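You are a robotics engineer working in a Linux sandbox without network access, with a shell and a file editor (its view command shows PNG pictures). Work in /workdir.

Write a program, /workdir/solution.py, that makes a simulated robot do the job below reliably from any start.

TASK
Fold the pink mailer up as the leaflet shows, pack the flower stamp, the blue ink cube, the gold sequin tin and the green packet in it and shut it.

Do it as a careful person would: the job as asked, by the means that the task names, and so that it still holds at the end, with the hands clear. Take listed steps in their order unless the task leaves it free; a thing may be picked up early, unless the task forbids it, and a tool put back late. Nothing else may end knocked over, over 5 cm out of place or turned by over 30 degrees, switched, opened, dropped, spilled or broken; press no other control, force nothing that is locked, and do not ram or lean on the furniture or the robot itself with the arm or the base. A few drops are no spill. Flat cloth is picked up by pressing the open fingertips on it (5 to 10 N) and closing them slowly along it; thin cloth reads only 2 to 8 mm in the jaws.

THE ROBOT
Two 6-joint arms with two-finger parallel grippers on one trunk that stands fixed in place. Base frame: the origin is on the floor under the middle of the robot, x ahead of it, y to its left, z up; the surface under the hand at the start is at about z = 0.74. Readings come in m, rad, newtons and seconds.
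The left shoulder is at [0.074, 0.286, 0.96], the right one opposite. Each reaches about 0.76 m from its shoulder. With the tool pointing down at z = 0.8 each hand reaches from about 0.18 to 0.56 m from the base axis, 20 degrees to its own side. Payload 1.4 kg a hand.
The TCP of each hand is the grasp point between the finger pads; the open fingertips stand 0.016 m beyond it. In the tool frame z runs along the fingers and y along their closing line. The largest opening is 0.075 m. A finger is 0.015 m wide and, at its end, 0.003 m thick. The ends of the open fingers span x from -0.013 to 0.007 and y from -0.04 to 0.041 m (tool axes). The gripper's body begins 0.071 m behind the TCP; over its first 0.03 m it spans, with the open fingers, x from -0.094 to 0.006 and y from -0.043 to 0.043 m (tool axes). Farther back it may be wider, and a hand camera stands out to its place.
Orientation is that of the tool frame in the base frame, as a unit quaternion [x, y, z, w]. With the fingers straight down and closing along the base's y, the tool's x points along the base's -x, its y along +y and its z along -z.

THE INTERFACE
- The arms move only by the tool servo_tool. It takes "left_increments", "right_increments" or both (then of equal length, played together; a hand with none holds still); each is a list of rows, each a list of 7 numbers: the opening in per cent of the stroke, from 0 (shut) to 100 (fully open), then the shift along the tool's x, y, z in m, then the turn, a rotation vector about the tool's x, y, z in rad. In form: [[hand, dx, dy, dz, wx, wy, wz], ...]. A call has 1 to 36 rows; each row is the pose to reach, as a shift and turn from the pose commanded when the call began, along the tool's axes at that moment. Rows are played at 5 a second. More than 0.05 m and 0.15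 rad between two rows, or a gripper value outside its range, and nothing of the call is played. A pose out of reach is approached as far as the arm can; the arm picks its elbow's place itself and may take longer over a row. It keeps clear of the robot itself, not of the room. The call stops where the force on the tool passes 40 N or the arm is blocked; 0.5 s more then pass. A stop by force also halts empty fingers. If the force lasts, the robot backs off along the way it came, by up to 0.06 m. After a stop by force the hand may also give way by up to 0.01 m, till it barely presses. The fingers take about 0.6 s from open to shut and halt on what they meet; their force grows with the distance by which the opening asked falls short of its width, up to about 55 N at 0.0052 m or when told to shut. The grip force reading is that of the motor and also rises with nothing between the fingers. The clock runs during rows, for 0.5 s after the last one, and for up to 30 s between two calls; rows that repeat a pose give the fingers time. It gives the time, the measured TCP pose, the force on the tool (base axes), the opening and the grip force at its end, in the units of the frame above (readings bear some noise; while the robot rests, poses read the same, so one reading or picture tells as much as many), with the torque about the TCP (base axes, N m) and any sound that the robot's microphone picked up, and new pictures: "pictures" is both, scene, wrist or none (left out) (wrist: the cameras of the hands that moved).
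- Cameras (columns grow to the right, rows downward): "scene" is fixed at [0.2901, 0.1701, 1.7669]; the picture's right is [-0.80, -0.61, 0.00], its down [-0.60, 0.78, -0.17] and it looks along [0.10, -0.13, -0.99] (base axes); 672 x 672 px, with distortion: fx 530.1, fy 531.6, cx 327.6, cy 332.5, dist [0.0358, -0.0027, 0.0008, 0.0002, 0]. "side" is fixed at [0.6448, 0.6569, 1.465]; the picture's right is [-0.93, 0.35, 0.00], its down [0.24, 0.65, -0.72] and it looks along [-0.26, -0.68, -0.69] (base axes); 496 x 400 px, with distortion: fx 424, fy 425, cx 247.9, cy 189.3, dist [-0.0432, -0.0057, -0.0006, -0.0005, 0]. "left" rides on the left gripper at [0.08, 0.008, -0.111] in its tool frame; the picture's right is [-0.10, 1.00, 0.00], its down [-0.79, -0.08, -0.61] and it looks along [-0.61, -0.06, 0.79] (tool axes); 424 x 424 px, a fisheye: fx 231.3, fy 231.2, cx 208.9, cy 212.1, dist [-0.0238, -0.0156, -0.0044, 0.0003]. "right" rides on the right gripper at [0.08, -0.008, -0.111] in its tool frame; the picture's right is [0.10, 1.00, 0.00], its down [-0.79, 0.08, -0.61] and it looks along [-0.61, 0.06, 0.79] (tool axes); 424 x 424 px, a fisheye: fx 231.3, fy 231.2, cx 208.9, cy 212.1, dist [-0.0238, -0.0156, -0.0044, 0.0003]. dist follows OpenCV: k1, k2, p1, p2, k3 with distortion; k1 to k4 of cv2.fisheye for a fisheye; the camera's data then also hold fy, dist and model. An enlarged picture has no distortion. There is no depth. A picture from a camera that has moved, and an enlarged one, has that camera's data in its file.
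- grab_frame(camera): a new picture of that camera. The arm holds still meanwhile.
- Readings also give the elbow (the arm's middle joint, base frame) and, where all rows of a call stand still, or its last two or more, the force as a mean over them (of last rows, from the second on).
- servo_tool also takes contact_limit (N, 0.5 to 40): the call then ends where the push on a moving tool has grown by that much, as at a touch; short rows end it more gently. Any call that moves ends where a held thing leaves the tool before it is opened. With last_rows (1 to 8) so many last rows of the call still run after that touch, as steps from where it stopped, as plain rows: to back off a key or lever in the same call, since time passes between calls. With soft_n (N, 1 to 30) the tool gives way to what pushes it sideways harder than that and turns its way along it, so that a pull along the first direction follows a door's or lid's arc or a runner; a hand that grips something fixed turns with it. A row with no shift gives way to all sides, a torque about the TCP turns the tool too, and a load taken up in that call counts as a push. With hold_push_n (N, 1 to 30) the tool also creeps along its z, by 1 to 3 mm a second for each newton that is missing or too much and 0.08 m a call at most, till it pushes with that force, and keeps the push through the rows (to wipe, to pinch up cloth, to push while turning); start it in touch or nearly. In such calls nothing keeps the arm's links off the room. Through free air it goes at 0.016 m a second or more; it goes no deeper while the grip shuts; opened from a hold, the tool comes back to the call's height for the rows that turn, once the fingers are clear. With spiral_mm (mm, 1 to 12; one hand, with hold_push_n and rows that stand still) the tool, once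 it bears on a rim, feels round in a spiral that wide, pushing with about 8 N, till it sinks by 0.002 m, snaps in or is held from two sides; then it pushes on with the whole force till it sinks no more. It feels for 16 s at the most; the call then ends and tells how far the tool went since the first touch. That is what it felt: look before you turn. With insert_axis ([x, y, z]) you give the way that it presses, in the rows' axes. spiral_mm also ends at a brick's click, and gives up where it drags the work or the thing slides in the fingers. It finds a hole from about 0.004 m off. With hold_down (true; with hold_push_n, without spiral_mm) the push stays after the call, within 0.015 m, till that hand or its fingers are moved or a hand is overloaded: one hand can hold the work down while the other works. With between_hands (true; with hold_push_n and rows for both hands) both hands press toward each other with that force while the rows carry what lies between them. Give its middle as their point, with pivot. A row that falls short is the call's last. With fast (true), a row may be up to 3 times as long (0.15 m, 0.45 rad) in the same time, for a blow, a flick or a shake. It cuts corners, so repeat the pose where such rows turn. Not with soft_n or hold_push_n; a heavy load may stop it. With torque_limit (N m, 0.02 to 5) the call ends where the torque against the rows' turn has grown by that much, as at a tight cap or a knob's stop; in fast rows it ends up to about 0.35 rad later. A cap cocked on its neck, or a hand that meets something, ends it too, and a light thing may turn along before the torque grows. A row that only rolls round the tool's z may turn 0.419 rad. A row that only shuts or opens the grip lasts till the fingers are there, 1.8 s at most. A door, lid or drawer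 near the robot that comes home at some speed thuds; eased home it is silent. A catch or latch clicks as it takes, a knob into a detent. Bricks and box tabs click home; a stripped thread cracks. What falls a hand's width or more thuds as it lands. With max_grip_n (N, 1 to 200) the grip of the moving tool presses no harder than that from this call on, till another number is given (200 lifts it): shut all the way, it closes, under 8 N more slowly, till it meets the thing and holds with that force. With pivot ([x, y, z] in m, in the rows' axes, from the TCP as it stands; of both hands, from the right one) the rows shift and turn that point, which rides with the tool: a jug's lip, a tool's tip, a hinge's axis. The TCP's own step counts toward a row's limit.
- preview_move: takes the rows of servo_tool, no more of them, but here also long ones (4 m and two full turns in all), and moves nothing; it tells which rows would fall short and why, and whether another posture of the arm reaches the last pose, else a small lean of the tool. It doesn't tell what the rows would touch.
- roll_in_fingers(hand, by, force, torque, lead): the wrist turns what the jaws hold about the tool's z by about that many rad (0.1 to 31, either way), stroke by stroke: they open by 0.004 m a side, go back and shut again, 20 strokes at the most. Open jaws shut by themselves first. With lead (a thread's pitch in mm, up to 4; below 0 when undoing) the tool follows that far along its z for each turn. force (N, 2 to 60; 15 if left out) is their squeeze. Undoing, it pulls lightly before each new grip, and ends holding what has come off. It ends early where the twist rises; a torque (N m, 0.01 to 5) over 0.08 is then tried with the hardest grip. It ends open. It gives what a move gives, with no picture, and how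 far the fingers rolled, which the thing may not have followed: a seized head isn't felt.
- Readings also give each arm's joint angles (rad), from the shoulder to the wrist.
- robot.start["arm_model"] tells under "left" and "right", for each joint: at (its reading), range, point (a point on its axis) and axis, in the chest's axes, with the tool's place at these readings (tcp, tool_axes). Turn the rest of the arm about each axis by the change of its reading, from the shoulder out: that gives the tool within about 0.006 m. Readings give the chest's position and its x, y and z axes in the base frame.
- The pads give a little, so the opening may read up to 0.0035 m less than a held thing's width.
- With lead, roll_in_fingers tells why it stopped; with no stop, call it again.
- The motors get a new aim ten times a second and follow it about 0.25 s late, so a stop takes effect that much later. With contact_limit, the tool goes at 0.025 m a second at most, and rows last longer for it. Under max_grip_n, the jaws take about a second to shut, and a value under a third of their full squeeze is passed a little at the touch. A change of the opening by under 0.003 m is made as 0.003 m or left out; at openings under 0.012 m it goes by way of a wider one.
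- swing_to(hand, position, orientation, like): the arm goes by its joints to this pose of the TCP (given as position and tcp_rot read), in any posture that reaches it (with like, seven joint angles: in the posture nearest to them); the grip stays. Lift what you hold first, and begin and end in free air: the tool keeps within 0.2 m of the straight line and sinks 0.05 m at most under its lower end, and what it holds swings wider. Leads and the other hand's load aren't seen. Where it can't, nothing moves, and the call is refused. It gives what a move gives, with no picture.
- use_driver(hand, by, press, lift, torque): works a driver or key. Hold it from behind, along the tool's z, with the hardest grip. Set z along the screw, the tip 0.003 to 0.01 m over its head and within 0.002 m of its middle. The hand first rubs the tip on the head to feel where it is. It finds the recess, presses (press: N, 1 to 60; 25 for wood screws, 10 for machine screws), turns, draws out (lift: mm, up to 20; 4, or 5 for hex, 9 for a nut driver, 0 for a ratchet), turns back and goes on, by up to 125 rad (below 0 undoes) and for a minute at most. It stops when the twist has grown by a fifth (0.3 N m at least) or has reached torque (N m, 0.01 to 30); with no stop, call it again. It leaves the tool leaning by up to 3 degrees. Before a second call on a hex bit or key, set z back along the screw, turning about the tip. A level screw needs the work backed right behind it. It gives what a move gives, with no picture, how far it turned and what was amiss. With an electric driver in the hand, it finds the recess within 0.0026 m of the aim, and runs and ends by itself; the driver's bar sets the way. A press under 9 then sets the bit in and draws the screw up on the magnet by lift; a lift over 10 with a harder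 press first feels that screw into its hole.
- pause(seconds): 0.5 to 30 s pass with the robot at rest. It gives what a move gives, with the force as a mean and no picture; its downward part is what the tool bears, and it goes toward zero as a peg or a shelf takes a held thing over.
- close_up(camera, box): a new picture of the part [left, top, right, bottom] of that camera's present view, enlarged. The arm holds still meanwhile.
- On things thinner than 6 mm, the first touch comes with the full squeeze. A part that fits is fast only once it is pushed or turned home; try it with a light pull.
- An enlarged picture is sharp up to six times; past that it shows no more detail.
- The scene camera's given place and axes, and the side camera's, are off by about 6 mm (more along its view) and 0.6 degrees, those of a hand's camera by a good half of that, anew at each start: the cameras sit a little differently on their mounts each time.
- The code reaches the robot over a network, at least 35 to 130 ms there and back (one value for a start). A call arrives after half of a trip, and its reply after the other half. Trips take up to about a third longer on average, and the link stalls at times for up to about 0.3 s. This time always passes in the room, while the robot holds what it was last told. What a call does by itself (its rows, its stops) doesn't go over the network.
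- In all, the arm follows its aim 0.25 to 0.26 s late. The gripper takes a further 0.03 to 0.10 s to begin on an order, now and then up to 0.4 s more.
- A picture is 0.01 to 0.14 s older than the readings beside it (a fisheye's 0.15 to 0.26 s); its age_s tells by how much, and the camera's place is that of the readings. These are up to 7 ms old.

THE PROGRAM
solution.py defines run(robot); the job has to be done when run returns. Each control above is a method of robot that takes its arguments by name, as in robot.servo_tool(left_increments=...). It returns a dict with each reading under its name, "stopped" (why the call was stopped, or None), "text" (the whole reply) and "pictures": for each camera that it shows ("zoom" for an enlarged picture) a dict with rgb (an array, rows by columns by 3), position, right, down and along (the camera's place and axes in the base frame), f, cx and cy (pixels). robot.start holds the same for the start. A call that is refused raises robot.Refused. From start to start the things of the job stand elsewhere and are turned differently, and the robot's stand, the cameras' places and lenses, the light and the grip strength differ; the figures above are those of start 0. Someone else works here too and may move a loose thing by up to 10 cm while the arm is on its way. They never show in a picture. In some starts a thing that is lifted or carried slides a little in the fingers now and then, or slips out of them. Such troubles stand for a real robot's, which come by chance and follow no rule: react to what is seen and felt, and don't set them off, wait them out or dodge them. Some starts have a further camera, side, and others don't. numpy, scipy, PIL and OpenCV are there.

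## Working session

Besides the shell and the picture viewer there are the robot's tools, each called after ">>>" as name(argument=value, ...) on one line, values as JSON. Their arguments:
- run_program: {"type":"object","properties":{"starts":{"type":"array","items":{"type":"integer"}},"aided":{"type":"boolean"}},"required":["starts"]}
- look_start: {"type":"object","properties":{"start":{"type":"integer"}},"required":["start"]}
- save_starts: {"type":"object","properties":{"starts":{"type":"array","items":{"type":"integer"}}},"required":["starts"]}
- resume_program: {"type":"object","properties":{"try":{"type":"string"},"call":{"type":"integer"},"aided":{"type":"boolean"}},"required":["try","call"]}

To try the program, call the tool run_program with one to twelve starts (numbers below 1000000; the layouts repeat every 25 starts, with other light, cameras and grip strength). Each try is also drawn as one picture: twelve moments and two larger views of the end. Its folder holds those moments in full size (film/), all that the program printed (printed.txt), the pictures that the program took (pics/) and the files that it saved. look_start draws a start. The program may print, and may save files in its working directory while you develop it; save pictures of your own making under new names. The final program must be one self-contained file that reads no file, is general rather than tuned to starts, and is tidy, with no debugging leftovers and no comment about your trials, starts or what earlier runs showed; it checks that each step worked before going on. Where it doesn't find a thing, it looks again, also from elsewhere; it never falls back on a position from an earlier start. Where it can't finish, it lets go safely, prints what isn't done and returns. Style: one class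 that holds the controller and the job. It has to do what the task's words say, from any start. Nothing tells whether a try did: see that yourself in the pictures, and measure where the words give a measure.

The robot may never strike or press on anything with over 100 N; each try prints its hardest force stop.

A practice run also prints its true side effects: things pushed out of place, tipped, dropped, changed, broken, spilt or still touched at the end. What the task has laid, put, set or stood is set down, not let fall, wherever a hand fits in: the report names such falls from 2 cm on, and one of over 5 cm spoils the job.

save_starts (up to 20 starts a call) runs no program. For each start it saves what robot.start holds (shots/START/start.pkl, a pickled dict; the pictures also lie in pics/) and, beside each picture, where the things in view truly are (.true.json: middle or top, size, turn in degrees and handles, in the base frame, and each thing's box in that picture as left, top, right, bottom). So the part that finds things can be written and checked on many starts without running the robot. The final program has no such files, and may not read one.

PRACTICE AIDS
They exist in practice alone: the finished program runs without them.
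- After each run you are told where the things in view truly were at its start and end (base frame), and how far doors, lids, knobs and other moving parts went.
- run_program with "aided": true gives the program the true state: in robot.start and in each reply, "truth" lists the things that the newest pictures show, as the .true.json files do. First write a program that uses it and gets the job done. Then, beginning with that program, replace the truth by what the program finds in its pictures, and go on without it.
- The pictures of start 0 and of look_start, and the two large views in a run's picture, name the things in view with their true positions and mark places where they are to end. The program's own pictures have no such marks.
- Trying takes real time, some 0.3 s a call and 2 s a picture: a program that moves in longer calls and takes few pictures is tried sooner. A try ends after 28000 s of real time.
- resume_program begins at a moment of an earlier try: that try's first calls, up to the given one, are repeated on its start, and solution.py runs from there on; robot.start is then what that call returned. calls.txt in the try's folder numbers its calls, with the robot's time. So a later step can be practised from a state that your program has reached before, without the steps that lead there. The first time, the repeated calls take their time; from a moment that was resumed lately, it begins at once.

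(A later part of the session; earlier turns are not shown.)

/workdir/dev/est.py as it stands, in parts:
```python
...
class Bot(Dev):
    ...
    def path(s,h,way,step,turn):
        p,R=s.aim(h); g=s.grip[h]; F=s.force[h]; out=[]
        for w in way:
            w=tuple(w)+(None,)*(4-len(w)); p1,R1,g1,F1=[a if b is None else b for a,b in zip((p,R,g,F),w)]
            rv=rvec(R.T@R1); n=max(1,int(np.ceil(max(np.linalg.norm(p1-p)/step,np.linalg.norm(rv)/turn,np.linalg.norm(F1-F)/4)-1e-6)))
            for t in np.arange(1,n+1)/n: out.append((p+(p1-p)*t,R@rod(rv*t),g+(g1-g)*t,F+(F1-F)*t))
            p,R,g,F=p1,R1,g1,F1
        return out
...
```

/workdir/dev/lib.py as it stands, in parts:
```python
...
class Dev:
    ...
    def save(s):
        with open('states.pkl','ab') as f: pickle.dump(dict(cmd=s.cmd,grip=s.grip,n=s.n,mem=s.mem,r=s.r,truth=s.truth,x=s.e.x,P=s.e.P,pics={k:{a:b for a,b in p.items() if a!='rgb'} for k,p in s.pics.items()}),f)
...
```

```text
truly, at the end (base frame, m): pink mailer middle [0.415, 0.068, 0.741], turned -83.0 degrees; flower stamp middle [0.447, 0.106, 0.751], turned 97.0 degrees; pink mailer inside top [0.419, 0.068, 0.743], turned -83.0 degrees; blue ink cube middle [0.456, 0.039, 0.751], turned 97.0 degrees; gold sequin tin middle [0.39, 0.099, 0.751], turned 66.0 degrees; green packet middle [0.399, 0.031, 0.751], turned 96.0 degrees; pink mailer right wall top middle [0.427, -0.027, 0.805], turned to 89.5 degrees (shut 90.0, open 0.0); pink mailer left wall top middle [0.403, 0.162, 0.804], turned to 90.4 degrees (shut 90.0, open 0.0); pink mailer right outer wall middle [0.428, -0.03, 0.773], turned to 89.6 degrees (shut 90.0, open 0.0); pink mailer left outer wall middle [0.403, 0.165, 0.773], turned to 89.6 degrees (shut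 90.0, open 0.0); pink mailer right front ear middle [0.393, -0.031, 0.772], turned to 89.5 degrees (shut 90.0, open 0.0); pink mailer right lid wing middle [0.427, -0.019, 0.779], turned to 89.1 degrees (shut 90.0, open 0.0); pink mailer right inner wall middle [0.427, -0.023, 0.774], turned to 89.9 degrees (shut 90.0, open 0.0); pink mailer left lid wing middle [0.405, 0.154, 0.779], turned to 90.1 degrees (shut 90.0, open 0.0); pink mailer left inner wall middle [0.404, 0.158, 0.773], turned to 88.9 degrees (shut 90.0, open 0.0); pink mailer left front ear middle [0.369, 0.158, 0.772], turned to 89.5 degrees (shut 90.0, open 0.0)
truly, parts that move: pink mailer right front ear turns from 90 (shut) to 0 (open) degrees: -0 at the start, -69 to 154.7 on the way, 89.5 at the end; pink mailer front wall turns from 90 (shut) to 0 (open) degrees: 0 at the start, 0 to 158.2 on the way, 89.7 at the end; pink mailer right inner wall turns from 90 (shut) to 0 (open) degrees: 0 at the start, 0 to 105.5 on the way, 89.9 at the end; pink mailer right outer wall turns from 90 (shut) to 0 (open) degrees: 0 at the start, -16.2 to 90.4 on the way, 89.6 at the end; pink mailer right wall top turns from 90 (shut) to 0 (open) degrees: 0 at the start, -0.3 to 98.2 on the way, 89.5 at the end; pink mailer left front ear turns from 90 (shut) to 0 (open) degrees: -0 at the start, -69 to 157.9 on the way, 89.5 at the end; pink mailer left outer wall turns from 90 (shut) to 0 (open) degrees: 0 at the start, 0 to 90.4 on the way, 89.6 at the end; pink mailer right back ear turns from 90 (shut) to 0 (open) degrees: 0 at the start, -73.6 to 147.6 on the way, 89.5 at the end
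The mailer is folded, packed and shut.

start 8012: the program ran to its end; ended at 928 s after 570 calls; force stops 0; side effects: none; picture: runs/145_start8012/film.png
truly, at the start (base frame, m): pink mailer middle [0.445, 0.045, 0.741], turned -89.0 degrees; flower stamp middle [0.395, -0.292, 0.757], turned -95.0 degrees; pink mailer inside top [0.449, 0.045, 0.743], turned -89.0 degrees; blue ink cube middle [0.467, -0.305, 0.757], turned -109.0 degrees; gold sequin tin middle [0.54, -0.319, 0.757], turned -101.0 degrees; green packet middle [0.611, -0.332, 0.757], turned -97.0 degrees; pink mailer front wall middle [0.353, 0.043, 0.741], turned to 0.0 degrees (shut 90.0, open 0.0); pink mailer right front ear middle [0.357, -0.08, 0.741], turned to -0.0 degrees (shut 90.0, open 0.0); pink mailer left front ear middle [0.351, 0.165, 0.741], turned to -0.0 degrees (shut 90.0, open 0.0); pink mailer right outer wall middle [0.449, -0.085, 0.741], turned to 0.0 degrees (shut 90.0, open 0.0); pink mailer right wall top middle [0.449, -0.12, 0.741], turned to 0.0 degrees (shut 90.0, open 0.0); pink mailer right inner wall middle [0.45, -0.154, 0.741], turned to 0.0 degrees (shut 90.0, open 0.0); pink mailer left outer wall middle [0.442, 0.175, 0.741], turned to 0.0 degrees (shut 90.0, open 0.0); pink mailer left wall top middle [0.441, 0.21, 0.741], turned to 0.0 degrees (shut 90.0, open 0.0); swap goods board middle [0.503, -0.312, 0.744], turned -101.0 degrees; pink mailer back wall middle [0.539, 0.047, 0.741], turned to -0.0 degrees (shut 90.0, open 0.0)
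truly, at the end (base frame, m): pink mailer middle [0.419, 0.072, 0.741], turned -83.0 degrees; flower stamp middle [0.452, 0.111, 0.751], turned -82.0 degrees; pink mailer inside top [0.423, 0.072, 0.743], turned -83.0 degrees; blue ink cube middle [0.463, 0.044, 0.751], turned -83.0 degrees; gold sequin tin middle [0.393, 0.101, 0.751], turned -94.0 degrees; green packet middle [0.4, 0.034, 0.751], turned -82.0 degrees; pink mailer right wall top middle [0.43, -0.023, 0.805], turned to 89.6 degrees (shut 90.0, open 0.0); pink mailer left wall top middle [0.407, 0.166, 0.804], turned to 90.6 degrees (shut 90.0, open 0.0); pink mailer right outer wall middle [0.431, -0.026, 0.773], turned to 89.6 degrees (shut 90.0, open 0.0); pink mailer right front ear middle [0.396, -0.027, 0.772], turned to 89.5 degrees (shut 90.0, open 0.0); pink mailer left outer wall middle [0.407, 0.17, 0.773], turned to 89.6 degrees (shut 90.0, open 0.0); pink mailer right lid wing middle [0.43, -0.014, 0.779], turned to 89.8 degrees (shut 90.0, open 0.0); pink mailer right inner wall middle [0.43, -0.019, 0.774], turned to 89.8 degrees (shut 90.0, open 0.0); pink mailer left lid wing middle [0.409, 0.158, 0.779], turned to 90.6 degrees (shut 90.0, open 0.0); pink mailer left inner wall middle [0.408, 0.163, 0.773], turned to 88.8 degrees (shut 90.0, open 0.0); pink mailer left front ear middle [0.373, 0.162, 0.772], turned to 89.5 degrees (shut 90.0, open 0.0)
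truly, parts that move: pink mailer front wall turns from 90 (shut) to 0 (open) degrees: 0 at the start, 0 to 157.2 on the way, 89.5 at the end; pink mailer right front ear turns from 90 (shut) to 0 (open) degrees: -0 at the start, -65.9 to 153.8 on the way, 89.5 at the end; pink mailer left front ear turns from 90 (shut) to 0 (open) degrees: -0 at the start, -65.9 to 155.6 on the way, 89.5 at the end; pink mailer right outer wall turns from 90 (shut) to 0 (open) degrees: 0 at the start, -12.8 to 90.4 on the way, 89.6 at the end; pink mailer right wall top turns from 90 (shut) to 0 (open) degrees: 0 at the start, -0.3 to 98.5 on the way, 89.6 at the end; pink mailer right inner wall turns from 90 (shut) to 0 (open) degrees: 0 at the start, 0 to 108.3 on the way, 89.8 at the end; pink mailer left outer wall turns from 90 (shut) to 0 (open) degrees: 0 at the start, -0.1 to 90.4 on the way, 89.6 at the end; pink mailer left wall top turns from 90 (shut) to 0 (open) degrees: 0 at the start, 0 to 98.5 on the way, 90.6 at the end
Trouble with packing the flower stamp: the right hand does not hold the good.
The mailer is folded, packed and shut.

start 8014: the program ran to its end; ended at 855 s after 526 calls; force stops 0; side effects: none; picture: runs/145_start8014/film.png
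truly, at the start (base frame, m): pink mailer middle [0.345, 0.228, 0.741], turned -73.0 degrees; flower stamp middle [0.564, -0.272, 0.757], turned 82.0 degrees; pink mailer inside top [0.349, 0.229, 0.743], turned -73.0 degrees; blue ink cube middle [0.493, -0.255, 0.757], turned 68.0 degrees; gold sequin tin middle [0.421, -0.237, 0.757], turned 76.0 degrees; green packet middle [0.35, -0.22, 0.757], turned 80.0 degrees; pink mailer right front ear middle [0.294, 0.084, 0.741], turned to -0.0 degrees (shut 90.0, open 0.0); pink mailer right outer wall middle [0.383, 0.104, 0.741], turned to 0.0 degrees (shut 90.0, open 0.0); pink mailer front wall middle [0.257, 0.201, 0.741], turned to 0.0 degrees (shut 90.0, open 0.0); pink mailer right wall top middle [0.394, 0.07, 0.741], turned to 0.0 degrees (shut 90.0, open 0.0); pink mailer right inner wall middle [0.404, 0.038, 0.741], turned to 0.0 degrees (shut 90.0, open 0.0); pink mailer right back ear middle [0.469, 0.138, 0.741], turned to 0.0 degrees (shut 90.0, open 0.0); pink mailer back wall middle [0.435, 0.255, 0.741], turned to -0.0 degrees (shut 90.0, open 0.0); pink mailer left front ear middle [0.222, 0.318, 0.741], turned to -0.0 degrees (shut 90.0, open 0.0); swap goods board middle [0.457, -0.246, 0.744], turned 76.0 degrees; pink mailer left outer wall middle [0.307, 0.352, 0.741], turned to 0.0 degrees (shut 90.0, open 0.0)
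truly, at the end (base frame, m): pink mailer middle [0.41, 0.066, 0.741], turned -83.0 degrees; flower stamp middle [0.436, 0.105, 0.751], turned 94.0 degrees; pink mailer inside top [0.414, 0.067, 0.743], turned -83.0 degrees; blue ink cube middle [0.453, 0.04, 0.751], turned 98.0 degrees; gold sequin tin middle [0.382, 0.097, 0.751], turned 81.0 degrees; green packet middle [0.391, 0.03, 0.751], turned 97.0 degrees; pink mailer right wall top middle [0.422, -0.028, 0.805], turned to 87.7 degrees (shut 90.0, open 0.0); pink mailer left wall top middle [0.399, 0.161, 0.804], turned to 90.9 degrees (shut 90.0, open 0.0); pink mailer right outer wall middle [0.422, -0.031, 0.773], turned to 89.6 degrees (shut 90.0, open 0.0); pink mailer left outer wall middle [0.399, 0.164, 0.773], turned to 89.6 degrees (shut 90.0, open 0.0); pink mailer right front ear middle [0.388, -0.032, 0.772], turned to 89.5 degrees (shut 90.0, open 0.0); pink mailer right lid wing middle [0.421, -0.02, 0.779], turned to 89.1 degrees (shut 90.0, open 0.0); pink mailer right inner wall middle [0.421, -0.024, 0.774], turned to 91.7 degrees (shut 90.0, open 0.0); pink mailer left lid wing middle [0.401, 0.153, 0.779], turned to 90.5 degrees (shut 90.0, open 0.0); pink mailer left inner wall middle [0.4, 0.157, 0.773], turned to 88.5 degrees (shut 90.0, open 0.0); pink mailer left front ear middle [0.365, 0.157, 0.772], turned to 89.5 degrees (shut 90.0, open 0.0)
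truly, parts that move: pink mailer right front ear turns from 90 (shut) to 0 (open) degrees: -0 at the start, -64 to 154.3 on the way, 89.5 at the end; pink mailer right outer wall turns from 90 (shut) to 0 (open) degrees: 0 at the start, -14.6 to 90.4 on the way, 89.6 at the end; pink mailer front wall turns from 90 (shut) to 0 (open) degrees: 0 at the start, 0 to 156.6 on the way, 89.4 at the end; pink mailer right wall top turns from 90 (shut) to 0 (open) degrees: 0 at the start, -0.3 to 99.3 on the way, 87.7 at the end; pink mailer right inner wall turns from 90 (shut) to 0 (open) degrees: 0 at the start, 0 to 110.4 on the way, 91.7 at the end; pink mailer right back ear turns from 90 (shut) to 0 (open) degrees: 0 at the start, -62.9 to 146.6 on the way, 89.6 at the end; pink mailer back wall turns from 90 (shut) to 0 (open) degrees: -0 at the start, -0.1 to 92.2 on the way, 89.3 at the end; pink mailer left front ear turns from 90 (shut) to 0 (open) degrees: -0 at the start, -64 to 159.2 on the way, 89.5 at the end
The mailer is folded, packed and shut.

start 8018: the program ran to its end; ended at 930 s after 588 calls; force stops 0; side effects: none; picture: runs/145_start8018/film.png
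truly, at the start (base frame, m): pink mailer middle [0.406, 0.087, 0.741], turned -104.0 degrees; flower stamp middle [0.485, -0.135, 0.757], turned -140.0 degrees; pink mailer inside top [0.41, 0.086, 0.743], turned -104.0 degrees; blue ink cube middle [0.526, -0.195, 0.757], turned -154.0 degrees; gold sequin tin middle [0.568, -0.256, 0.757], turned -146.0 degrees; green packet middle [0.609, -0.316, 0.757], turned -142.0 degrees; pink mailer front wall middle [0.316, 0.108, 0.741], turned to 0.0 degrees (shut 90.0, open 0.0); pink mailer right front ear middle [0.288, -0.011, 0.741], turned to -0.0 degrees (shut 90.0, open 0.0); pink mailer right inner wall middle [0.359, -0.107, 0.741], turned to 0.0 degrees (shut 90.0, open 0.0); pink mailer right wall top middle [0.367, -0.074, 0.741], turned to 0.0 degrees (shut 90.0, open 0.0); pink mailer right outer wall middle [0.376, -0.04, 0.741], turned to 0.0 degrees (shut 90.0, open 0.0); pink mailer left front ear middle [0.346, 0.227, 0.741], turned to -0.0 degrees (shut 90.0, open 0.0); pink mailer left outer wall middle [0.437, 0.213, 0.741], turned to 0.0 degrees (shut 90.0, open 0.0); pink mailer back wall middle [0.497, 0.065, 0.741], turned to -0.0 degrees (shut 90.0, open 0.0); pink mailer right back ear middle [0.466, -0.054, 0.741], turned to 0.0 degrees (shut 90.0, open 0.0); pink mailer left wall top middle [0.445, 0.247, 0.741], turned to 0.0 degrees (shut 90.0, open 0.0)
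truly, at the end (base frame, m): pink mailer middle [0.415, 0.068, 0.741], turned -83.0 degrees; flower stamp middle [0.439, 0.104, 0.751], turned -173.0 degrees; pink mailer inside top [0.419, 0.068, 0.743], turned -83.0 degrees; blue ink cube middle [0.458, 0.041, 0.751], turned -173.0 degrees; gold sequin tin middle [0.384, 0.098, 0.751], turned -129.0 degrees; green packet middle [0.399, 0.031, 0.751], turned -172.0 degrees; pink mailer right wall top middle [0.426, -0.027, 0.805], turned to 88.8 degrees (shut 90.0, open 0.0); pink mailer left wall top middle [0.404, 0.163, 0.804], turned to 90.4 degrees (shut 90.0, open 0.0); pink mailer left outer wall middle [0.404, 0.166, 0.773], turned to 89.6 degrees (shut 90.0, open 0.0); pink mailer right outer wall middle [0.427, -0.03, 0.773], turned to 89.6 degrees (shut 90.0, open 0.0); pink mailer right front ear middle [0.392, -0.031, 0.772], turned to 89.5 degrees (shut 90.0, open 0.0); pink mailer right lid wing middle [0.426, -0.018, 0.779], turned to 89.8 degrees (shut 90.0, open 0.0); pink mailer left lid wing middle [0.406, 0.155, 0.779], turned to 89.5 degrees (shut 90.0, open 0.0); pink mailer right inner wall middle [0.426, -0.023, 0.774], turned to 90.5 degrees (shut 90.0, open 0.0); pink mailer left inner wall middle [0.404, 0.159, 0.773], turned to 88.9 degrees (shut 90.0, open 0.0); pink mailer left front ear middle [0.37, 0.158, 0.772], turned to 89.5 degrees (shut 90.0, open 0.0)
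truly, parts that move: pink mailer front wall turns from 90 (shut) to 0 (open) degrees: 0 at the start, -0.4 to 157.6 on the way, 89.5 at the end; pink mailer right front ear turns from 90 (shut) to 0 (open) degrees: -0 at the start, -67.1 to 154.5 on the way, 89.5 at the end; pink mailer right inner wall turns from 90 (shut) to 0 (open) degrees: 0 at the start, 0 to 110.6 on the way, 90.5 at the end; pink mailer right wall top turns from 90 (shut) to 0 (open) degrees: 0 at the start, -0.3 to 98.2 on the way, 88.8 at the end; pink mailer right outer wall turns from 90 (shut) to 0 (open) degrees: 0 at the start, -14.6 to 90.4 on the way, 89.6 at the end; pink mailer left front ear turns from 90 (shut) to 0 (open) degrees: -0 at the start, -67.1 to 157 on the way, 89.5 at the end; pink mailer left outer wall turns from 90 (shut) to 0 (open) degrees: 0 at the start, 0 to 90.4 on the way, 89.6 at the end; pink mailer back wall turns from 90 (shut) to 0 (open) degrees: -0 at the start, -0.1 to 92.2 on the way, 91 at the end
Trouble with packing the green packet: the green packet does not lie well in the box.
The mailer is folded, packed and shut.

start 8020: the program ran to its end; ended at 850 s after 526 calls; force stops 0; side effects: none; picture: runs/145_start8020/film.png
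truly, at the start (base frame, m): pink mailer middle [0.394, 0.186, 0.741], turned -63.0 degrees; flower stamp middle [0.416, -0.323, 0.757], turned 40.0 degrees; pink mailer inside top [0.397, 0.188, 0.743], turned -63.0 degrees; blue ink cube middle [0.376, -0.262, 0.757], turned 26.0 degrees; gold sequin tin middle [0.335, -0.201, 0.757], turned 34.0 degrees; green packet middle [0.294, -0.14, 0.757], turned 38.0 degrees; pink mailer front wall middle [0.311, 0.143, 0.741], turned to 0.0 degrees (shut 90.0, open 0.0); pink mailer right front ear middle [0.368, 0.035, 0.741], turned to -0.0 degrees (shut 90.0, open 0.0); swap goods board middle [0.355, -0.231, 0.744], turned 34.0 degrees; pink mailer right outer wall middle [0.453, 0.07, 0.741], turned to 0.0 degrees (shut 90.0, open 0.0); pink mailer left front ear middle [0.256, 0.252, 0.741], turned to -0.0 degrees (shut 90.0, open 0.0); pink mailer right wall top middle [0.469, 0.039, 0.741], turned to 0.0 degrees (shut 90.0, open 0.0); pink mailer right inner wall middle [0.485, 0.009, 0.741], turned to 0.0 degrees (shut 90.0, open 0.0); pink mailer left outer wall middle [0.334, 0.301, 0.741], turned to 0.0 degrees (shut 90.0, open 0.0); pink mailer back wall middle [0.477, 0.229, 0.741], turned to -0.0 degrees (shut 90.0, open 0.0); pink mailer right back ear middle [0.531, 0.119, 0.741], turned to 0.0 degrees (shut 90.0, open 0.0)
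truly, at the end (base frame, m): pink mailer middle [0.424, 0.07, 0.741], turned -84.0 degrees; flower stamp middle [0.453, 0.108, 0.751], turned 6.0 degrees; pink mailer inside top [0.428, 0.071, 0.743], turned -84.0 degrees; blue ink cube middle [0.468, 0.04, 0.751], turned 6.0 degrees; gold sequin tin middle [0.402, 0.102, 0.751], turned 66.0 degrees; green packet middle [0.409, 0.032, 0.751], turned 5.0 degrees; pink mailer left wall top middle [0.413, 0.165, 0.805], turned to 90.3 degrees (shut 90.0, open 0.0); pink mailer left outer wall middle [0.413, 0.168, 0.773], turned to 89.6 degrees (shut 90.0, open 0.0); pink mailer right wall top middle [0.435, -0.025, 0.805], turned to 88.2 degrees (shut 90.0, open 0.0); pink mailer left front ear middle [0.38, 0.161, 0.772], turned to 89.5 degrees (shut 90.0, open 0.0); pink mailer left lid wing middle [0.415, 0.157, 0.779], turned to 90.3 degrees (shut 90.0, open 0.0); pink mailer left inner wall middle [0.414, 0.161, 0.773], turned to 89.0 degrees (shut 90.0, open 0.0); pink mailer left back ear middle [0.447, 0.168, 0.771], turned to 89.6 degrees (shut 90.0, open 0.0); pink mailer right outer wall middle [0.435, -0.028, 0.773], turned to 89.6 degrees (shut 90.0, open 0.0); pink mailer right front ear middle [0.401, -0.028, 0.772], turned to 89.5 degrees (shut 90.0, open 0.0); pink mailer right lid wing middle [0.434, -0.016, 0.779], turned to 89.9 degrees (shut 90.0, open 0.0)
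truly, parts that move: pink mailer front wall turns from 90 (shut) to 0 (open) degrees: 0 at the start, 0 to 156.5 on the way, 89.7 at the end; pink mailer right front ear turns from 90 (shut) to 0 (open) degrees: -0 at the start, -63.7 to 154.2 on the way, 89.5 at the end; pink mailer right outer wall turns from 90 (shut) to 0 (open) degrees: 0 at the start, -13.5 to 90.4 on the way, 89.6 at the end; pink mailer left front ear turns from 90 (shut) to 0 (open) degrees: -0 at the start, -63.7 to 155 on the way, 89.5 at the end; pink mailer right wall top turns from 90 (shut) to 0 (open) degrees: 0 at the start, -0.3 to 98.3 on the way, 88.2 at the end; pink mailer right inner wall turns from 90 (shut) to 0 (open) degrees: 0 at the start, 0 to 108.8 on the way, 91.2 at the end; pink mailer left outer wall turns from 90 (shut) to 0 (open) degrees: 0 at the start, 0 to 90.4 on the way, 89.6 at the end; pink mailer back wall turns from 90 (shut) to 0 (open) degrees: -0 at the start, -0.1 to 92.2 on the way, 91.2 at the end
The mailer is folded, packed and shut.

start 8021: the program ran to its end; ended at 858 s after 515 calls; force stops 0; side effects: none; picture: runs/145_start8021/film.png
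truly, at the start (base frame, m): pink mailer middle [0.281, 0.224, 0.741], turned -58.0 degrees; flower stamp middle [0.259, -0.343, 0.757], turned -11.0 degrees; pink mailer inside top [0.284, 0.226, 0.743], turned -58.0 degrees; blue ink cube middle [0.28, -0.273, 0.757], turned -25.0 degrees; gold sequin tin middle [0.302, -0.202, 0.757], turned -17.0 degrees; green packet middle [0.323, -0.132, 0.757], turned -13.0 degrees; pink mailer right front ear middle [0.269, 0.071, 0.741], turned to -0.0 degrees (shut 90.0, open 0.0); swap goods board middle [0.291, -0.238, 0.744], turned -17.0 degrees; pink mailer right outer wall middle [0.351, 0.114, 0.741], turned to 0.0 degrees (shut 90.0, open 0.0); pink mailer right wall top middle [0.37, 0.085, 0.741], turned to 0.0 degrees (shut 90.0, open 0.0); pink mailer right inner wall middle [0.388, 0.056, 0.741], turned to 0.0 degrees (shut 90.0, open 0.0); pink mailer front wall middle [0.203, 0.174, 0.741], turned to 0.0 degrees (shut 90.0, open 0.0); pink mailer right back ear middle [0.424, 0.17, 0.741], turned to 0.0 degrees (shut 90.0, open 0.0); pink mailer back wall middle [0.36, 0.274, 0.741], turned to -0.0 degrees (shut 90.0, open 0.0); pink mailer left front ear middle [0.138, 0.278, 0.741], turned to -0.0 degrees (shut 90.0, open 0.0); pink mailer left outer wall middle [0.211, 0.334, 0.741], turned to 0.0 degrees (shut 90.0, open 0.0)
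truly, at the end (base frame, m): pink mailer middle [0.417, 0.072, 0.741], turned -82.0 degrees; flower stamp middle [0.447, 0.111, 0.751], turned 8.0 degrees; pink mailer inside top [0.421, 0.072, 0.743], turned -82.0 degrees; blue ink cube middle [0.459, 0.043, 0.751], turned -82.0 degrees; green packet middle [0.404, 0.035, 0.751], turned -81.0 degrees; pink mailer right wall top middle [0.43, -0.022, 0.805], turned to 88.9 degrees (shut 90.0, open 0.0); pink mailer left wall top middle [0.404, 0.166, 0.804], turned to 90.7 degrees (shut 90.0, open 0.0); pink mailer right outer wall middle [0.43, -0.026, 0.773], turned to 89.6 degrees (shut 90.0, open 0.0); pink mailer left outer wall middle [0.404, 0.17, 0.773], turned to 89.6 degrees (shut 90.0, open 0.0); pink mailer right front ear middle [0.396, -0.027, 0.772], turned to 89.5 degrees (shut 90.0, open 0.0); pink mailer right lid wing middle [0.429, -0.015, 0.779], turned to 89.1 degrees (shut 90.0, open 0.0); pink mailer right inner wall middle [0.429, -0.019, 0.774], turned to 90.4 degrees (shut 90.0, open 0.0); pink mailer left inner wall middle [0.405, 0.162, 0.773], turned to 88.6 degrees (shut 90.0, open 0.0); pink mailer left lid wing middle [0.406, 0.158, 0.779], turned to 91.1 degrees (shut 90.0, open 0.0); pink mailer left front ear middle [0.37, 0.162, 0.772], turned to 89.5 degrees (shut 90.0, open 0.0); pink mailer left back ear middle [0.438, 0.171, 0.771], turned to 89.6 degrees (shut 90.0, open 0.0)
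truly, parts that move: pink mailer right front ear turns from 90 (shut) to 0 (open) degrees: -0 at the start, -67.5 to 153.4 on the way, 89.5 at the end; pink mailer right outer wall turns from 90 (shut) to 0 (open) degrees: 0 at the start, -13.8 to 90.4 on the way, 89.6 at the end; pink mailer right wall top turns from 90 (shut) to 0 (open) degrees: 0 at the start, -0.3 to 98.2 on the way, 88.9 at the end; pink mailer right inner wall turns from 90 (shut) to 0 (open) degrees: 0 at the start, 0 to 108.9 on the way, 90.4 at the end; pink mailer front wall turns from 90 (shut) to 0 (open) degrees: 0 at the start, 0 to 157.7 on the way, 89.7 at the end; pink mailer right back ear turns from 90 (shut) to 0 (open) degrees: 0 at the start, -71.4 to 145.3 on the way, 89.6 at the end; pink mailer back wall turns from 90 (shut) to 0 (open) degrees: -0 at the start, -0.1 to 92.2 on the way, 89.3 at the end; pink mailer left front ear turns from 90 (shut) to 0 (open) degrees: -0 at the start, -67.5 to 157.7 on the way, 89.5 at the end
The mailer is folded, packed and shut.

start 8023: the program ran to its end; ended at 856 s after 527 calls; force stops 0; side effects: none; picture: runs/145_start8023/film.png
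truly, at the start (base frame, m): pink mailer middle [0.345, 0.214, 0.741], turned -87.0 degrees; flower stamp middle [0.494, -0.229, 0.757], turned 104.0 degrees; pink mailer inside top [0.349, 0.214, 0.743], turned -87.0 degrees; blue ink cube middle [0.422, -0.239, 0.757], turned 90.0 degrees; gold sequin tin middle [0.348, -0.249, 0.757], turned 98.0 degrees; green packet middle [0.276, -0.259, 0.757], turned 102.0 degrees; swap goods board middle [0.385, -0.244, 0.744], turned 98.0 degrees; pink mailer right front ear middle [0.26, 0.086, 0.741], turned to -0.0 degrees (shut 90.0, open 0.0); pink mailer right outer wall middle [0.352, 0.084, 0.741], turned to 0.0 degrees (shut 90.0, open 0.0); pink mailer right wall top middle [0.354, 0.049, 0.741], turned to 0.0 degrees (shut 90.0, open 0.0); pink mailer front wall middle [0.253, 0.209, 0.741], turned to 0.0 degrees (shut 90.0, open 0.0); pink mailer right inner wall middle [0.356, 0.015, 0.741], turned to 0.0 degrees (shut 90.0, open 0.0); pink mailer right back ear middle [0.443, 0.096, 0.741], turned to 0.0 degrees (shut 90.0, open 0.0); pink mailer back wall middle [0.438, 0.219, 0.741], turned to -0.0 degrees (shut 90.0, open 0.0); pink mailer left front ear middle [0.247, 0.331, 0.741], turned to -0.0 degrees (shut 90.0, open 0.0); pink mailer left outer wall middle [0.338, 0.343, 0.741], turned to 0.0 degrees (shut 90.0, open 0.0)
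truly, at the end (base frame, m): pink mailer middle [0.418, 0.071, 0.741], turned -83.0 degrees; flower stamp middle [0.449, 0.108, 0.751], turned 96.0 degrees; pink mailer inside top [0.422, 0.072, 0.743], turned -83.0 degrees; blue ink cube middle [0.459, 0.04, 0.751], turned 97.0 degrees; green packet middle [0.401, 0.033, 0.751], turned 97.0 degrees; pink mailer left wall top middle [0.406, 0.166, 0.804], turned to 91.8 degrees (shut 90.0, open 0.0); pink mailer left outer wall middle [0.405, 0.169, 0.773], turned to 89.6 degrees (shut 90.0, open 0.0); pink mailer right wall top middle [0.429, -0.023, 0.805], turned to 88.4 degrees (shut 90.0, open 0.0); pink mailer left lid wing middle [0.408, 0.157, 0.779], turned to 91.2 degrees (shut 90.0, open 0.0); pink mailer left inner wall middle [0.406, 0.162, 0.773], turned to 87.6 degrees (shut 90.0, open 0.0); pink mailer left front ear middle [0.372, 0.161, 0.772], turned to 89.5 degrees (shut 90.0, open 0.0); pink mailer left back ear middle [0.439, 0.17, 0.771], turned to 89.6 degrees (shut 90.0, open 0.0); pink mailer right outer wall middle [0.43, -0.027, 0.773], turned to 89.6 degrees (shut 90.0, open 0.0); pink mailer right lid wing middle [0.429, -0.015, 0.779], turned to 89.2 degrees (shut 90.0, open 0.0); pink mailer right front ear middle [0.395, -0.028, 0.772], turned to 89.5 degrees (shut 90.0, open 0.0); pink mailer right inner wall middle [0.429, -0.02, 0.774], turned to 91.0 degrees (shut 90.0, open 0.0)
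truly, parts that move: pink mailer right front ear turns from 90 (shut) to 0 (open) degrees: -0 at the start, -65.1 to 154.3 on the way, 89.5 at the end; pink mailer right outer wall turns from 90 (shut) to 0 (open) degrees: 0 at the start, -12 to 90.4 on the way, 89.6 at the end; pink mailer right wall top turns from 90 (shut) to 0 (open) degrees: 0 at the start, -0.3 to 98.4 on the way, 88.4 at the end; pink mailer front wall turns from 90 (shut) to 0 (open) degrees: 0 at the start, 0 to 156.9 on the way, 89.4 at the end; pink mailer right inner wall turns from 90 (shut) to 0 (open) degrees: 0 at the start, 0 to 109.7 on the way, 91 at the end; pink mailer right back ear turns from 90 (shut) to 0 (open) degrees: 0 at the start, -70 to 147.4 on the way, 89.5 at the end; pink mailer back wall turns from 90 (shut) to 0 (open) degrees: -0 at the start, -0.1 to 92.2 on the way, 89.1 at the end; pink mailer left front ear turns from 90 (shut) to 0 (open) degrees: -0 at the start, -65.1 to 158.7 on the way, 89.5 at the end
The mailer is folded, packed and shut.
```

```bash
cd /workdir && cat runs/145_start8001/printed.txt && ls runs/145_start8001/pics | grep png | awk -F_ '$1>330' | tr '\n' ' ' && ls runs/145_start8001/film && awk '$1>325 && $1<470' runs/145_start8001/calls.txt | grep -v servo_tool | tr '\n' ';'
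```

```text
Trouble with packing the blue ink cube: a pose was out of reach.
While letting go: a pose was out of reach.
The mailer is folded, packed and shut.
331_right.png 334_scene.png 335_right.png 336_left.png 340_scene.png 344_right.png 351_scene.png 352_left.png 353_right.png 365_scene.png 368_scene.png 369_left.png 370_right.png 383_scene.png 384_left.png 385_right.png 388_scene.png 389_left.png 390_right.png 400_scene.png 401_left.png 402_right.png 405_scene.png 409_right.png 416_scene.png 417_left.png 418_right.png 430_scene.png 433_scene.png 434_left.png 435_right.png 438_scene.png 442_right.png 449_scene.png 450_left.png 451_right.png 463_scene.png 466_scene.png 467_left.png 468_right.png 471_scene.png 475_right.png 482_scene.png 483_left.png 484_right.png 496_scene.png 499_scene.png 500_left.png 501_right.png 521_scene.png 522_left.png 523_right.png 536_scene.png 537_left.png 538_right.png 545_scene.png 546_left.png 547_right.png 555_scene.png 556_left.png 557_right.png 580_scene.png 581_left.png 582_right.png 00_0s.png
01_54s.png
02_115s.png
03_269s.png
04_410s.png
05_502s.png
06_610s.png
07_660s.png
08_706s.png
09_788s.png
10_836s.png
11_904s.png
330 560.0 s pause;331 560.1 s grab_frame;333 562.8 s pause;334 562.9 s grab_frame;335 563.1 s grab_frame;336 563.2 s grab_frame;342 574.7 s swing_to;347 582.7 s swing_to;348 584.1 s pause;349 584.2 s grab_frame;350 584.4 s grab_frame;351 584.5 s grab_frame;353 587.4 s pause;354 587.5 s grab_frame;355 587.7 s grab_frame;356 587.8 s grab_frame;365 609.4 s pause;366 609.5 s grab_frame;367 609.7 s grab_frame;368 609.9 s grab_frame;370 613.1 s pause;371 613.2 s grab_frame;374 621.2 s pause;375 621.3 s grab_frame;381 633.8 s pause;382 633.9 s grab_frame;383 634.1 s grab_frame;384 634.2 s grab_frame;395 653.7 s pause;396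 653.9 s grab_frame;398 656.5 s pause;399 656.7 s grab_frame;400 656.8 s grab_frame;401 657.0 s grab_frame;403 660.2 s pause;404 660.3 s grab_frame;407 667.3 s pause;408 667.6 s grab_frame;414 679.8 s pause;415 680.0 s grab_frame;416 680.1 s grab_frame;417 680.3 s grab_frame;428 700.1 s pause;429 700.2 s grab_frame;431 702.9 s pause;432 703.0 s grab_frame;433 703.2 s grab_frame;434 703.3 s grab_frame;436 706.4 s pause;437 706.5 s grab_frame;440 714.3 s pause;441 714.4 s grab_frame;447 726.5 s pause;448 726.6 s grab_frame;449 726.8 s grab_frame;450 726.9 s grab_frame;461 745.4 s pause;462 745.5 s grab_frame;464 748.3 s pause;465 748.4 s grab_frame;466 748.6 s grab_frame;467 748.7 s grab_frame;
```

View /workdir/runs/145_start8001/film.png

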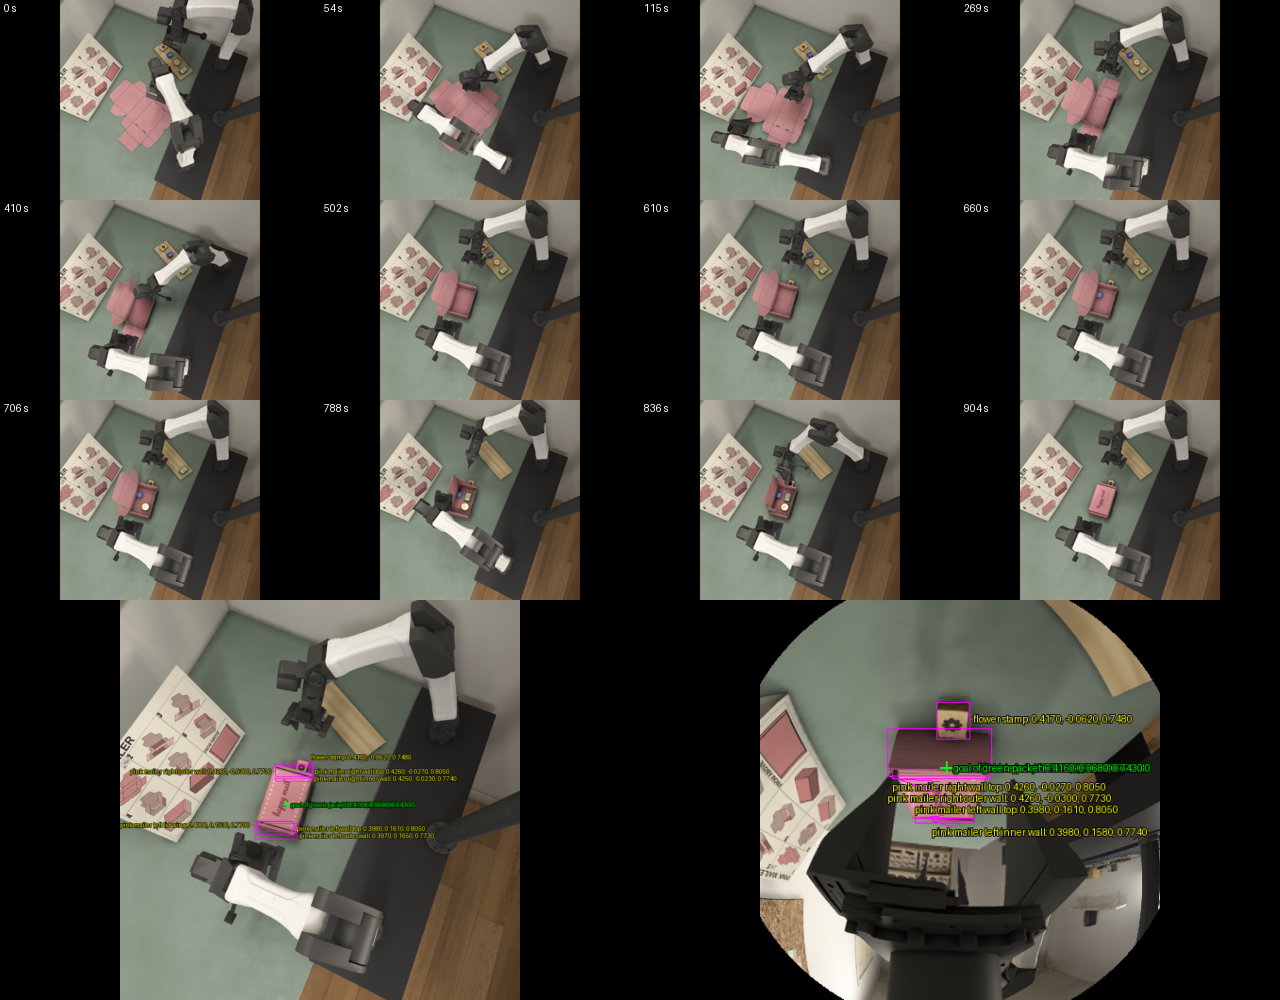

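```bash
cd /workdir && python3 - <<'E'
from PIL import Image, ImageDraw
import glob,os
d='runs/145_start8001/pics/'
fs=[f for f in sorted(glob.glob(d+'*_scene.png')) if 300<int(os.path.basename(f)[:3])<435][-12:]
W=Image.new('RGB',(4*400,3*400))
for i,f in enumerate(fs):
    im=Image.open(f).convert('RGB').crop((170,110,480,420)).resize((400,400),Image.BICUBIC)
    ImageDraw.Draw(im).text((4,4),os.path.basename(f),fill=(255,255,0))
    W.paste(im,((i%4)*400,(i//4)*400))
W.save('/tmp/s8001.png')
E
awk '$1>295 && $1<372' runs/145_start8001/calls.txt | tr '\n' ';'; ls runs/145_start8001/pics | grep png | awk -F_ '$1>300 && $1<410' | tr '\n' ' '
```

```text
296 502.1 s grab_frame;297 502.3 s grab_frame;298 504.1 s servo_tool;299 505.5 s pause;300 505.6 s grab_frame;301 507.8 s grab_frame;302 509.1 s grab_frame;303 510.8 s servo_tool;304 514.2 s servo_tool;305 515.7 s pause;306 515.8 s grab_frame;307 519.6 s servo_tool;308 524.7 s servo_tool;309 526.1 s pause;310 526.3 s grab_frame;311 528.9 s servo_tool;312 530.2 s servo_tool;313 533.4 s servo_tool;314 534.4 s servo_tool;315 537.3 s servo_tool;316 538.8 s pause;317 538.9 s grab_frame;318 539.0 s grab_frame;319 539.2 s grab_frame;320 543.5 s servo_tool;321 545.1 s servo_tool;322 546.6 s servo_tool;323 547.6 s servo_tool;324 548.7 s servo_tool;325 549.7 s servo_tool;326 552.2 s servo_tool;327 553.8 s servo_tool;328 555.6 s servo_tool;329 558.5 s servo_tool;330 560.0 s pause;331 560.1 s grab_frame;332 561.4 s servo_tool;333 562.8 s pause;334 562.9 s grab_frame;335 563.1 s grab_frame;336 563.2 s grab_frame;337 568.9 s servo_tool;338 570.3 s servo_tool;339 571.3 s servo_tool;340 572.4 s servo_tool;341 573.8 s servo_tool;342 574.7 s swing_to;343 576.3 s servo_tool;344 577.5 s servo_tool;345 578.6 s servo_tool;346 581.8 s servo_tool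;347 582.7 s swing_to;348 584.1 s pause;349 584.2 s grab_frame;350 584.4 s grab_frame;351 584.5 s grab_frame;352 586.0 s servo_tool;353 587.4 s pause;354 587.5 s grab_frame;355 587.7 s grab_frame;356 587.8 s grab_frame;357 593.2 s servo_tool;358 595.9 s servo_tool;359 597.0 s servo_tool;360 597.8 s servo_tool;361 602.0 s servo_tool;362 603.7 s servo_tool;363 605.1 s servo_tool;364 608.0 s servo_tool;365 609.4 s pause;366 609.5 s grab_frame;367 609.7 s grab_frame;368 609.9 s grab_frame;369 611.6 s servo_tool;370 613.1 s pause;371 613.2 s grab_frame;307_scene.png 308_left.png 309_right.png 312_scene.png 313_left.png 314_right.png 324_scene.png 325_left.png 326_right.png 329_scene.png 330_left.png 331_right.png 334_scene.png 335_right.png 336_left.png 340_scene.png 344_right.png 351_scene.png 352_left.png 353_right.png 365_scene.png 368_scene.png 369_left.png 370_right.png 383_scene.png 384_left.png 385_right.png 388_scene.png 389_left.png 390_right.png 400_scene.png 401_left.png 402_right.png 405_scene.png 409_right.png 
```

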